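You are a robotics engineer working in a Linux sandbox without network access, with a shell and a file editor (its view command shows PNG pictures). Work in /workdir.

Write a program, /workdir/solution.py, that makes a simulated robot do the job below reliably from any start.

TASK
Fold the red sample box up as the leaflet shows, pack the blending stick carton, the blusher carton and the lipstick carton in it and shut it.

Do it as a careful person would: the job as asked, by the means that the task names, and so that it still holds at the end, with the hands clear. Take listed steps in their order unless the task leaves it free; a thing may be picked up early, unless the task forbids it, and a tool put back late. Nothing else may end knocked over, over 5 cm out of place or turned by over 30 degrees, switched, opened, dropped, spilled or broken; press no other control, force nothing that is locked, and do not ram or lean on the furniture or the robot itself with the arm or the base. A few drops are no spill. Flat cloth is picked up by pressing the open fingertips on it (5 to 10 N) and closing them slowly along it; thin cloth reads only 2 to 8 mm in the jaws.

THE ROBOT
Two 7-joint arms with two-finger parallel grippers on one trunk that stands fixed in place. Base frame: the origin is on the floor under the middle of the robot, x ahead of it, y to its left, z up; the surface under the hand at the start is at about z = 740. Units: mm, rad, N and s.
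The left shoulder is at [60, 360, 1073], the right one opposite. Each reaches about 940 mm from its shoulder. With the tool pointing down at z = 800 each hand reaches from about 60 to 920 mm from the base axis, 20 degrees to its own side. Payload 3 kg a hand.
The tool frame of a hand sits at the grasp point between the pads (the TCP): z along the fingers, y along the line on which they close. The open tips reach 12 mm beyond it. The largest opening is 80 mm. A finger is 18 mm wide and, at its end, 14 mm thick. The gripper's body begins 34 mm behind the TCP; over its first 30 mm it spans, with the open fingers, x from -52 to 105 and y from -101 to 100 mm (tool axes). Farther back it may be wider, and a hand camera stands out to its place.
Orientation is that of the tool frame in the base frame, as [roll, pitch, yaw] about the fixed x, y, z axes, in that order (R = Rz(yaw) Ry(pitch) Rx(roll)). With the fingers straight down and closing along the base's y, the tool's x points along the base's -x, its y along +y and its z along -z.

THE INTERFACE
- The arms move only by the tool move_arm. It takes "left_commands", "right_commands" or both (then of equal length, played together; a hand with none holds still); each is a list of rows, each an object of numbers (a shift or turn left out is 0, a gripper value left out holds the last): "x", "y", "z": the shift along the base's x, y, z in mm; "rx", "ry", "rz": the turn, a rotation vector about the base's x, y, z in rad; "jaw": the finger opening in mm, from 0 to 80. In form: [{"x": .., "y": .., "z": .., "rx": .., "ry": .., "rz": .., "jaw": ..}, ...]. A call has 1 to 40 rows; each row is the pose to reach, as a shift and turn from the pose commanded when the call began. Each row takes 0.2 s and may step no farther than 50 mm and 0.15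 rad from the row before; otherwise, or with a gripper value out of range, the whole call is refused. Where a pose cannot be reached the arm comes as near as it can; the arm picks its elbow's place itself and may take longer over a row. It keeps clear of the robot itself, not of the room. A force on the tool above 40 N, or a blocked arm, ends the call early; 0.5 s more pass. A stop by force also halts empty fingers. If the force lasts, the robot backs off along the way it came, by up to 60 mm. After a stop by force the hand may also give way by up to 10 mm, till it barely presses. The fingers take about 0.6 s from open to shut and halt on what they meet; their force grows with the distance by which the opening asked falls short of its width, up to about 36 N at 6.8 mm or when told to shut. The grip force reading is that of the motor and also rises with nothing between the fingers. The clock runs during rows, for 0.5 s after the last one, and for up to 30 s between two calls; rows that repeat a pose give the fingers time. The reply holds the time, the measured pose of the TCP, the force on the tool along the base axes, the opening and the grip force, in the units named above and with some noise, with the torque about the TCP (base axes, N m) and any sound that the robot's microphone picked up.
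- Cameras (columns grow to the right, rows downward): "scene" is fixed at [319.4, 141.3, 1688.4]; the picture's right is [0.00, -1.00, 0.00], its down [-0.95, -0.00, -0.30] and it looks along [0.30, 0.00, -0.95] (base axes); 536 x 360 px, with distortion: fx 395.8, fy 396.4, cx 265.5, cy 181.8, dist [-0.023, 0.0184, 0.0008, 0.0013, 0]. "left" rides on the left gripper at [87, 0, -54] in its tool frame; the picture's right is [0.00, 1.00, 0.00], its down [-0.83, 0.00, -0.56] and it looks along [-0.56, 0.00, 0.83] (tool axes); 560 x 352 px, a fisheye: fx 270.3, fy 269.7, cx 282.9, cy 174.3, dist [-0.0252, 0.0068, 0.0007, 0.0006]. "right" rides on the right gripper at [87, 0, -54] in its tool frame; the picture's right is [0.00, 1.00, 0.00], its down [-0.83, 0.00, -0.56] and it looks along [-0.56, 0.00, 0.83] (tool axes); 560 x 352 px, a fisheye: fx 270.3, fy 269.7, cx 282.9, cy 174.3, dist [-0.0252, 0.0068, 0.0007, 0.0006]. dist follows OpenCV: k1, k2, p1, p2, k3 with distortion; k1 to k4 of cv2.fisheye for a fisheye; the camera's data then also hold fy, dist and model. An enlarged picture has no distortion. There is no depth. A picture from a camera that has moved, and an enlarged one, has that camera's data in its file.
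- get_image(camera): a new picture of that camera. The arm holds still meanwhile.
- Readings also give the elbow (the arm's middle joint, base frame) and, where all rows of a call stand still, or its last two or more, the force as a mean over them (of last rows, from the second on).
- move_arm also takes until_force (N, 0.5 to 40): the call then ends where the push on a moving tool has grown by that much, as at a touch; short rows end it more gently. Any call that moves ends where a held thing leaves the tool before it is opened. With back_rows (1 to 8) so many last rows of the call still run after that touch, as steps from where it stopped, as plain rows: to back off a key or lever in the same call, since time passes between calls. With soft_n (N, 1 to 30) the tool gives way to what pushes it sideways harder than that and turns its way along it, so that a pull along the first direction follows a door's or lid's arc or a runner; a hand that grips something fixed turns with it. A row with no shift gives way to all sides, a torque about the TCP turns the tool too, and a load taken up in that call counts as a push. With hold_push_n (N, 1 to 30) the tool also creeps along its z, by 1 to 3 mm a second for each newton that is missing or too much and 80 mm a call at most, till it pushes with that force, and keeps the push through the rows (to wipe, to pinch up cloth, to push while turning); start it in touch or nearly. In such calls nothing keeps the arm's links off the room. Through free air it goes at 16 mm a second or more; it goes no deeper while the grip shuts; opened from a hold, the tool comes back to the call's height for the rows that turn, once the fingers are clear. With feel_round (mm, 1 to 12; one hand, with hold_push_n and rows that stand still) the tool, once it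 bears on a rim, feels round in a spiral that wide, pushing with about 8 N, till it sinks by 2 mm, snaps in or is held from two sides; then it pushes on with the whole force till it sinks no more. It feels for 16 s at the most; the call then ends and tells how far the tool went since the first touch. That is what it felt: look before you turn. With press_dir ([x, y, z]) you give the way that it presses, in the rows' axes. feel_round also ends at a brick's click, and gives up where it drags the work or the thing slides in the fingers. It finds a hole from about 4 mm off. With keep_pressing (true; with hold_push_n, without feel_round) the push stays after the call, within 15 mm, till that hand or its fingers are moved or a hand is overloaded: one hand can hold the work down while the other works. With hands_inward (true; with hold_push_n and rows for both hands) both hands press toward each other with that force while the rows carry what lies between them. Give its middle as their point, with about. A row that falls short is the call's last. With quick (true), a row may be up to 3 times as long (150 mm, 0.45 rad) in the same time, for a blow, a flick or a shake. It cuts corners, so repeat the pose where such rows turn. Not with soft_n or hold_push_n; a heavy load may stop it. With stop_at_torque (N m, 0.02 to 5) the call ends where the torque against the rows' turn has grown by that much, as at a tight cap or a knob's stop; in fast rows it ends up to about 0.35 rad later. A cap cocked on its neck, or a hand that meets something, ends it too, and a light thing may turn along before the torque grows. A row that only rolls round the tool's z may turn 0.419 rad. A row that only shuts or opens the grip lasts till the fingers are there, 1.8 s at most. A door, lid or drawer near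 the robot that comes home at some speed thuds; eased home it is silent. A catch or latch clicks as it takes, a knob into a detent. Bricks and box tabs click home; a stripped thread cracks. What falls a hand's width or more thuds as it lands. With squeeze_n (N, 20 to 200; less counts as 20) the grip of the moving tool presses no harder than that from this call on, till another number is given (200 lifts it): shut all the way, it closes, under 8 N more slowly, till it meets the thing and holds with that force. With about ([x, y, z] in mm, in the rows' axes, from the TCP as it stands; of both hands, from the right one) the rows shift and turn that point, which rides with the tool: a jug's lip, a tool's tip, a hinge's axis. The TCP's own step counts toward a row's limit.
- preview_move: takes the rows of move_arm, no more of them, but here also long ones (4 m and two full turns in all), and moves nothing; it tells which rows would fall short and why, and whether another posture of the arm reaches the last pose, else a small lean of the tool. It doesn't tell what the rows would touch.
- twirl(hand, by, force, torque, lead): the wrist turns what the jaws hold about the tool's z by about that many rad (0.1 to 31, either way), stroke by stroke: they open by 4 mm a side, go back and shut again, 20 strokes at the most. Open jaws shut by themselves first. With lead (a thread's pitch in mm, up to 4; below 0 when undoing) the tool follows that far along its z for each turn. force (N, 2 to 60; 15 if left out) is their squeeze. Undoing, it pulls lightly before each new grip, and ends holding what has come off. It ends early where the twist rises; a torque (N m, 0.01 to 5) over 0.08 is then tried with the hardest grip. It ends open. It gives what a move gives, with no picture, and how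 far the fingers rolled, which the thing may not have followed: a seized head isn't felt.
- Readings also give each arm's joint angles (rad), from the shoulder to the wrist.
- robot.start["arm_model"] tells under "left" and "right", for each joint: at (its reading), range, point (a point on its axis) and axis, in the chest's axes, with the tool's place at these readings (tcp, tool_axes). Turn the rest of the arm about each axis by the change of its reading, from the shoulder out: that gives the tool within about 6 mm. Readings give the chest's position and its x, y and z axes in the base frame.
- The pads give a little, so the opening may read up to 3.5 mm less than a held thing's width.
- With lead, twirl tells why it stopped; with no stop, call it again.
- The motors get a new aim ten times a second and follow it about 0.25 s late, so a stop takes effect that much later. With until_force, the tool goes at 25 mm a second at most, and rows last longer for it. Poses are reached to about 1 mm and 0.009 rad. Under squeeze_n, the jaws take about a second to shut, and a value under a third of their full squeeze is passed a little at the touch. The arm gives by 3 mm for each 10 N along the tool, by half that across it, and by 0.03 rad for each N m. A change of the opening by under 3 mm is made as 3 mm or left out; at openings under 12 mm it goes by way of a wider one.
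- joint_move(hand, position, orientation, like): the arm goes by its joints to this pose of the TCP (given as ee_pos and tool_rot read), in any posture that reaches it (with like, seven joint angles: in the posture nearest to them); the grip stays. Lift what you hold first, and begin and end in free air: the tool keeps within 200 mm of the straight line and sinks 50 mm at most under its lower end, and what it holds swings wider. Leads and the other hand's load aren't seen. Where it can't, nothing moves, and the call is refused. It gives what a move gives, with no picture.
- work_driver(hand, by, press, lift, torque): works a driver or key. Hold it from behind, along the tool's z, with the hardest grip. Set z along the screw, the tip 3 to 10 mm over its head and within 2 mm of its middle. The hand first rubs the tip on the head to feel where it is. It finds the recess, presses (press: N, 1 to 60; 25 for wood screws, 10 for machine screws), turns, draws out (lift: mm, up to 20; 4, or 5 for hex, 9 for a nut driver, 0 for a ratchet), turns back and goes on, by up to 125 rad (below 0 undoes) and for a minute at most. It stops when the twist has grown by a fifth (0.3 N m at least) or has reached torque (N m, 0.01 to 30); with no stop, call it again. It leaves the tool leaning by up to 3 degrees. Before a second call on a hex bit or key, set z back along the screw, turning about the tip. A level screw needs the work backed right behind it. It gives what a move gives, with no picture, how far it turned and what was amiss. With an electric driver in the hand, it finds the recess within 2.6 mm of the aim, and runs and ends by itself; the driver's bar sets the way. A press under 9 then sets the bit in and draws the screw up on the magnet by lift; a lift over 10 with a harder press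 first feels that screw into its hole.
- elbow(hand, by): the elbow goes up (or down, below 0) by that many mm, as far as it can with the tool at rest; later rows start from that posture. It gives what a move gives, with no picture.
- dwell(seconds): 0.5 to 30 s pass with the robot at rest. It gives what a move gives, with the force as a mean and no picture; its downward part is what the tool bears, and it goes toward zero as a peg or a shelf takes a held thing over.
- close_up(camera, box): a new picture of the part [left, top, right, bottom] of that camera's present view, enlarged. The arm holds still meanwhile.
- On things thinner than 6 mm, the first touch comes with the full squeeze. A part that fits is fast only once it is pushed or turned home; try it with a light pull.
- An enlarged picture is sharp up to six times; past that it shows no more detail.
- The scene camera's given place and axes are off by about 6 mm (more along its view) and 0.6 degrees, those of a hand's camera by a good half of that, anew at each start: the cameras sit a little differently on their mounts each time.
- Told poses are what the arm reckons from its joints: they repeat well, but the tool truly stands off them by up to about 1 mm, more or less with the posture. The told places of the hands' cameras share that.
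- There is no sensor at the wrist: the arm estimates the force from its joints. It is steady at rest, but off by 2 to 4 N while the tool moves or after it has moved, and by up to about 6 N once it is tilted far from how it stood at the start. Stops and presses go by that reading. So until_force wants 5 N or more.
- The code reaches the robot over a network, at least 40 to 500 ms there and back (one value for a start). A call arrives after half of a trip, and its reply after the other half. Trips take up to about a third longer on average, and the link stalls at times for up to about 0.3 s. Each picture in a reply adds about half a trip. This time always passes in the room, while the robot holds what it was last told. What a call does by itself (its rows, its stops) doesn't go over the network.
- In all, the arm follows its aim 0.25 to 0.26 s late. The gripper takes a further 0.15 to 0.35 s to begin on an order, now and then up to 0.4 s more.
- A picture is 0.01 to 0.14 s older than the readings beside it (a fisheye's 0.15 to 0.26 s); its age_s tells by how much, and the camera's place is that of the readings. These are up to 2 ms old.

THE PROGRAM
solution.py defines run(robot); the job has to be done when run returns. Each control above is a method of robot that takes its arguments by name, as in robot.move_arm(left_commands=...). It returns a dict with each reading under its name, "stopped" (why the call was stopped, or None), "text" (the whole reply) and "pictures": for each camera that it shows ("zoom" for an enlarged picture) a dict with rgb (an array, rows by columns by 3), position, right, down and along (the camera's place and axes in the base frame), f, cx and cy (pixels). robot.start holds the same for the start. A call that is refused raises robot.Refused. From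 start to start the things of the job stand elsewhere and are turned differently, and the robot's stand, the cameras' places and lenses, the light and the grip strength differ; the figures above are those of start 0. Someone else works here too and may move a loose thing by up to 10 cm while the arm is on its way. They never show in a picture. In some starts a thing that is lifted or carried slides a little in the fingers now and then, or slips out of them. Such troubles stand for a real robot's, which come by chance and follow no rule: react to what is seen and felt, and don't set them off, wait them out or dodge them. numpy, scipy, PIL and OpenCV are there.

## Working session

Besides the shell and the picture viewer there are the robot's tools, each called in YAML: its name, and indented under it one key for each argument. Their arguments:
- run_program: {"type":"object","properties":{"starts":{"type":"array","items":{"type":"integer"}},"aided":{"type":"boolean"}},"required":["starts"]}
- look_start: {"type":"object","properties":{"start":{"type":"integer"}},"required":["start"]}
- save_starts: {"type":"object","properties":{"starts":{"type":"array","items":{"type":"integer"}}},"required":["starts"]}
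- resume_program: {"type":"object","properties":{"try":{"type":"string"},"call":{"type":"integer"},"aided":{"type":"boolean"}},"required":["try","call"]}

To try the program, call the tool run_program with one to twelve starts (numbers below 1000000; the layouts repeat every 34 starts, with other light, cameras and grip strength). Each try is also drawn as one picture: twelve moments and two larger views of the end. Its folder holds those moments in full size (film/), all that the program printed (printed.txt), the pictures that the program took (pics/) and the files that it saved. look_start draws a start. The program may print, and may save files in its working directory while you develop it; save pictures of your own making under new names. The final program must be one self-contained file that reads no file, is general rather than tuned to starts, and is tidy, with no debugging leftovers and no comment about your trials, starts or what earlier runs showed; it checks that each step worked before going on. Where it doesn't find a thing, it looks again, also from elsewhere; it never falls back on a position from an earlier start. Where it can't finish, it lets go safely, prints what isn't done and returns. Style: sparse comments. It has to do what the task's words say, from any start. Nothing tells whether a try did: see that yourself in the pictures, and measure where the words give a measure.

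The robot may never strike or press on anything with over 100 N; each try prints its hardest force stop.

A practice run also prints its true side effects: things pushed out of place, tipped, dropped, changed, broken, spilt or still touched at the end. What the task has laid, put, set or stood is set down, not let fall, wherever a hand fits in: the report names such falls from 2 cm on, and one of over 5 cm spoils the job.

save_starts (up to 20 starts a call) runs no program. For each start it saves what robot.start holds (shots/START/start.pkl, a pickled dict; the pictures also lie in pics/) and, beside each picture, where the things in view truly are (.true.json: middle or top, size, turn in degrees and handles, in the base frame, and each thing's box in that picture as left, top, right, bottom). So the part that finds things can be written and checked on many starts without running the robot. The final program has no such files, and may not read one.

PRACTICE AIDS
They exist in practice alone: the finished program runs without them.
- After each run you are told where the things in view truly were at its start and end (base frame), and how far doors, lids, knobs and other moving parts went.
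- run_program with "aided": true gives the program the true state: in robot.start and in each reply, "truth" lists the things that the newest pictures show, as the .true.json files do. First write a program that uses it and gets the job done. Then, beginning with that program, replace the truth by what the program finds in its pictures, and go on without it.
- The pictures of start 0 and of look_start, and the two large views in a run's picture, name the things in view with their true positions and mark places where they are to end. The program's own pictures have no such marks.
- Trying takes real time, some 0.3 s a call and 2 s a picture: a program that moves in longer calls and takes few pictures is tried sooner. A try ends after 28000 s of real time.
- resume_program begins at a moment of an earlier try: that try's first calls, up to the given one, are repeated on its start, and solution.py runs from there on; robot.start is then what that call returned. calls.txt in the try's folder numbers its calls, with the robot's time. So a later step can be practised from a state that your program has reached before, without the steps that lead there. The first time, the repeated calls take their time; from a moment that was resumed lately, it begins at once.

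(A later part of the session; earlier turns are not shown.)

```bash
cd /workdir && sed -n 1170,1216p solution.py; grep STOP runs/076_start3522/hook.txt; python3 - <<'E'
import json,numpy as np
np.set_printoptions(suppress=True,precision=1,linewidth=200)
for l in open('runs/076_start3522/log.jsonl'):
    r=json.loads(l)
    if 76<=r['n']<=86: print(r['n'],r['tag'],'R',np.array(r['right_ee_pos']),np.array(r['right_wrist_force']),'L',np.array(r['left_ee_pos']),np.array(r['left_wrist_force']),r['stopped'])
E
cmp solution.py dev/final_073.py && echo final
```

```text
    def back_off(self):
        """After a stop: lets go and draws both hands outward and up."""
        hands = self.hands
        hands.carrying = False
        for hand in SHOULDER:
            if 1 < hands.width(hand) < 62:
                hands.one(hand, moved(hands.pose(hand), jaw=hands.width(hand) + 14))
        with contextlib.suppress(FellShort):
            hands.move([moved(hands.pose('right'), y=-10, z=60)], [moved(hands.pose('left'), y=10, z=60)], step=10)

    def square(self):
        """Slides and turns the box to the station under two pressing fingertips."""
        hands = self.hands
        # A raised front wall is in the right hand's way, and its steps need no exact place.
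        slack, behind = (3, 120) if 9 < self.box['front wall'] < 75 else (1, 80)
        middle, radius = (TURN_POINT, 105) if self.box['side+'] < 30 else (V(0, behind, 0), 85)
        for _ in range(16):
            box = self.box
            start = V(box['x'], box['y'], 0) + Rz(box['yaw']) @ middle
            shift, turn = V(*self.station, 0) + middle - start, -wrap(box['yaw'])
            if (abs(V(turn, *shift[:2])) < slack * V(3, 7, 20)).all():
                return
            turn = 0 if np.linalg.norm(shift) > 45 else np.clip(turn * 1.3, -60, 60)
            shift = unit(shift) * min(np.linalg.norm(shift), 80)

            def poses(t, z):
                at, arm = start + shift * t + (0, 0, z), Rz(turn * (t - 0.5)) @ V(0, radius, 0)
                return shut(at - arm, tool(90, 0, -10)), shut(at + arm, tool(-90, 0, 10))

            hands.frame()
            try:
                for hand, pose in zip(SHOULDER, poses(0, 60)):
                    hands.reach(hand, pose)
                hands.move(*zip(poses(0, 8)), step=25)
                hands.move(*zip(poses(0, 1)), step=2.5)
                hands.move(*zip(*[poses(t, 1) for t in np.linspace(0, 1, 7)[1:]]), step=6)
                hands.move(*zip(poses(1, 40)), step=15)
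                yaw = box['yaw'] + turn * 0.8
                x, y, _ = start + shift * 0.9 - Rz(yaw) @ middle
                self.box = {**box, 'x': x, 'y': y, 'yaw': yaw}
            except Stopped:
                self.back_off()
            self.look()
        raise GiveUp('the blank could not be laid square')

    def step(self, act, wanted, settings, expected=None, clicks=0):
        """Does a step, with one setting after another, until its creases are in their ranges and its clicks were heard."""
  STOP 83 square:1205 stopped in row 4 (right hand): the force on the tool passed its limit 
76 square:1202 R [ 436.  -196.7  812.8] [1.3 0.3 2.3] L [507.   41.  955.1] [ 0.  -0.4  1.1] None
77 square:1202 R [ 435.9 -196.5  812.9] [1.  1.3 2.1] L [540.7  -9.9 869.7] [-0.9  1.   2.2] None
78 square:1202 R [ 436.  -196.5  812.9] [1.  1.4 2.1] L [540.7  -9.9 869.7] [-0.9  1.1  2.2] None
79 square:1202 R [ 435.6 -196.7  813.1] [-0.2  0.2  3.4] L [540.4 -10.4 812.8] [-1.2  0.7  1.5] None
80 square:1202 R [ 435.7 -196.6  813.1] [0.5 0.6 3.5] L [540.6 -10.3 813.1] [-1.4 -0.1  1.4] None
81 square:1203 R [ 435.5 -196.7  760.4] [0.6 1.8 2.4] L [540.6 -10.3 760.8] [-0.7  0.7  2.9] None
82 square:1204 R [ 435.2 -196.6  756.6] [-0.2 -0.3 10.2] L [541.  -10.5 757.1] [-1.9  2.3  8.2] None
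83 square:1205 R [ 442.  -199.6  756.9] [0.8 1.2 1.9] L [533.2  -7.3 757.2] [0.5 0.7 1.5] stopped in row 4 (right hand): the force on the tool passed its limit at 40 N (the readings are from after the stop); the commanded pose is now the measured one
84 back_off:1178 R [ 441.5 -209.9  816.4] [0.9 1.3 0.2] L [533.1   3.2 816.6] [-0.8 -0.3  0.5] None
85 lift:706 R [ 442.4 -209.4  929.6] [1.6 1.8 1.5] L [533.9   3.2 930. ] [-0.4  0.3  0.4] None
86 look:1156 R [ 507.6 -239.2  939.1] [1.1 1.8 2.2] L [508.   40.2 954.9] [ 0.  -0.1  1.7] None
final
```

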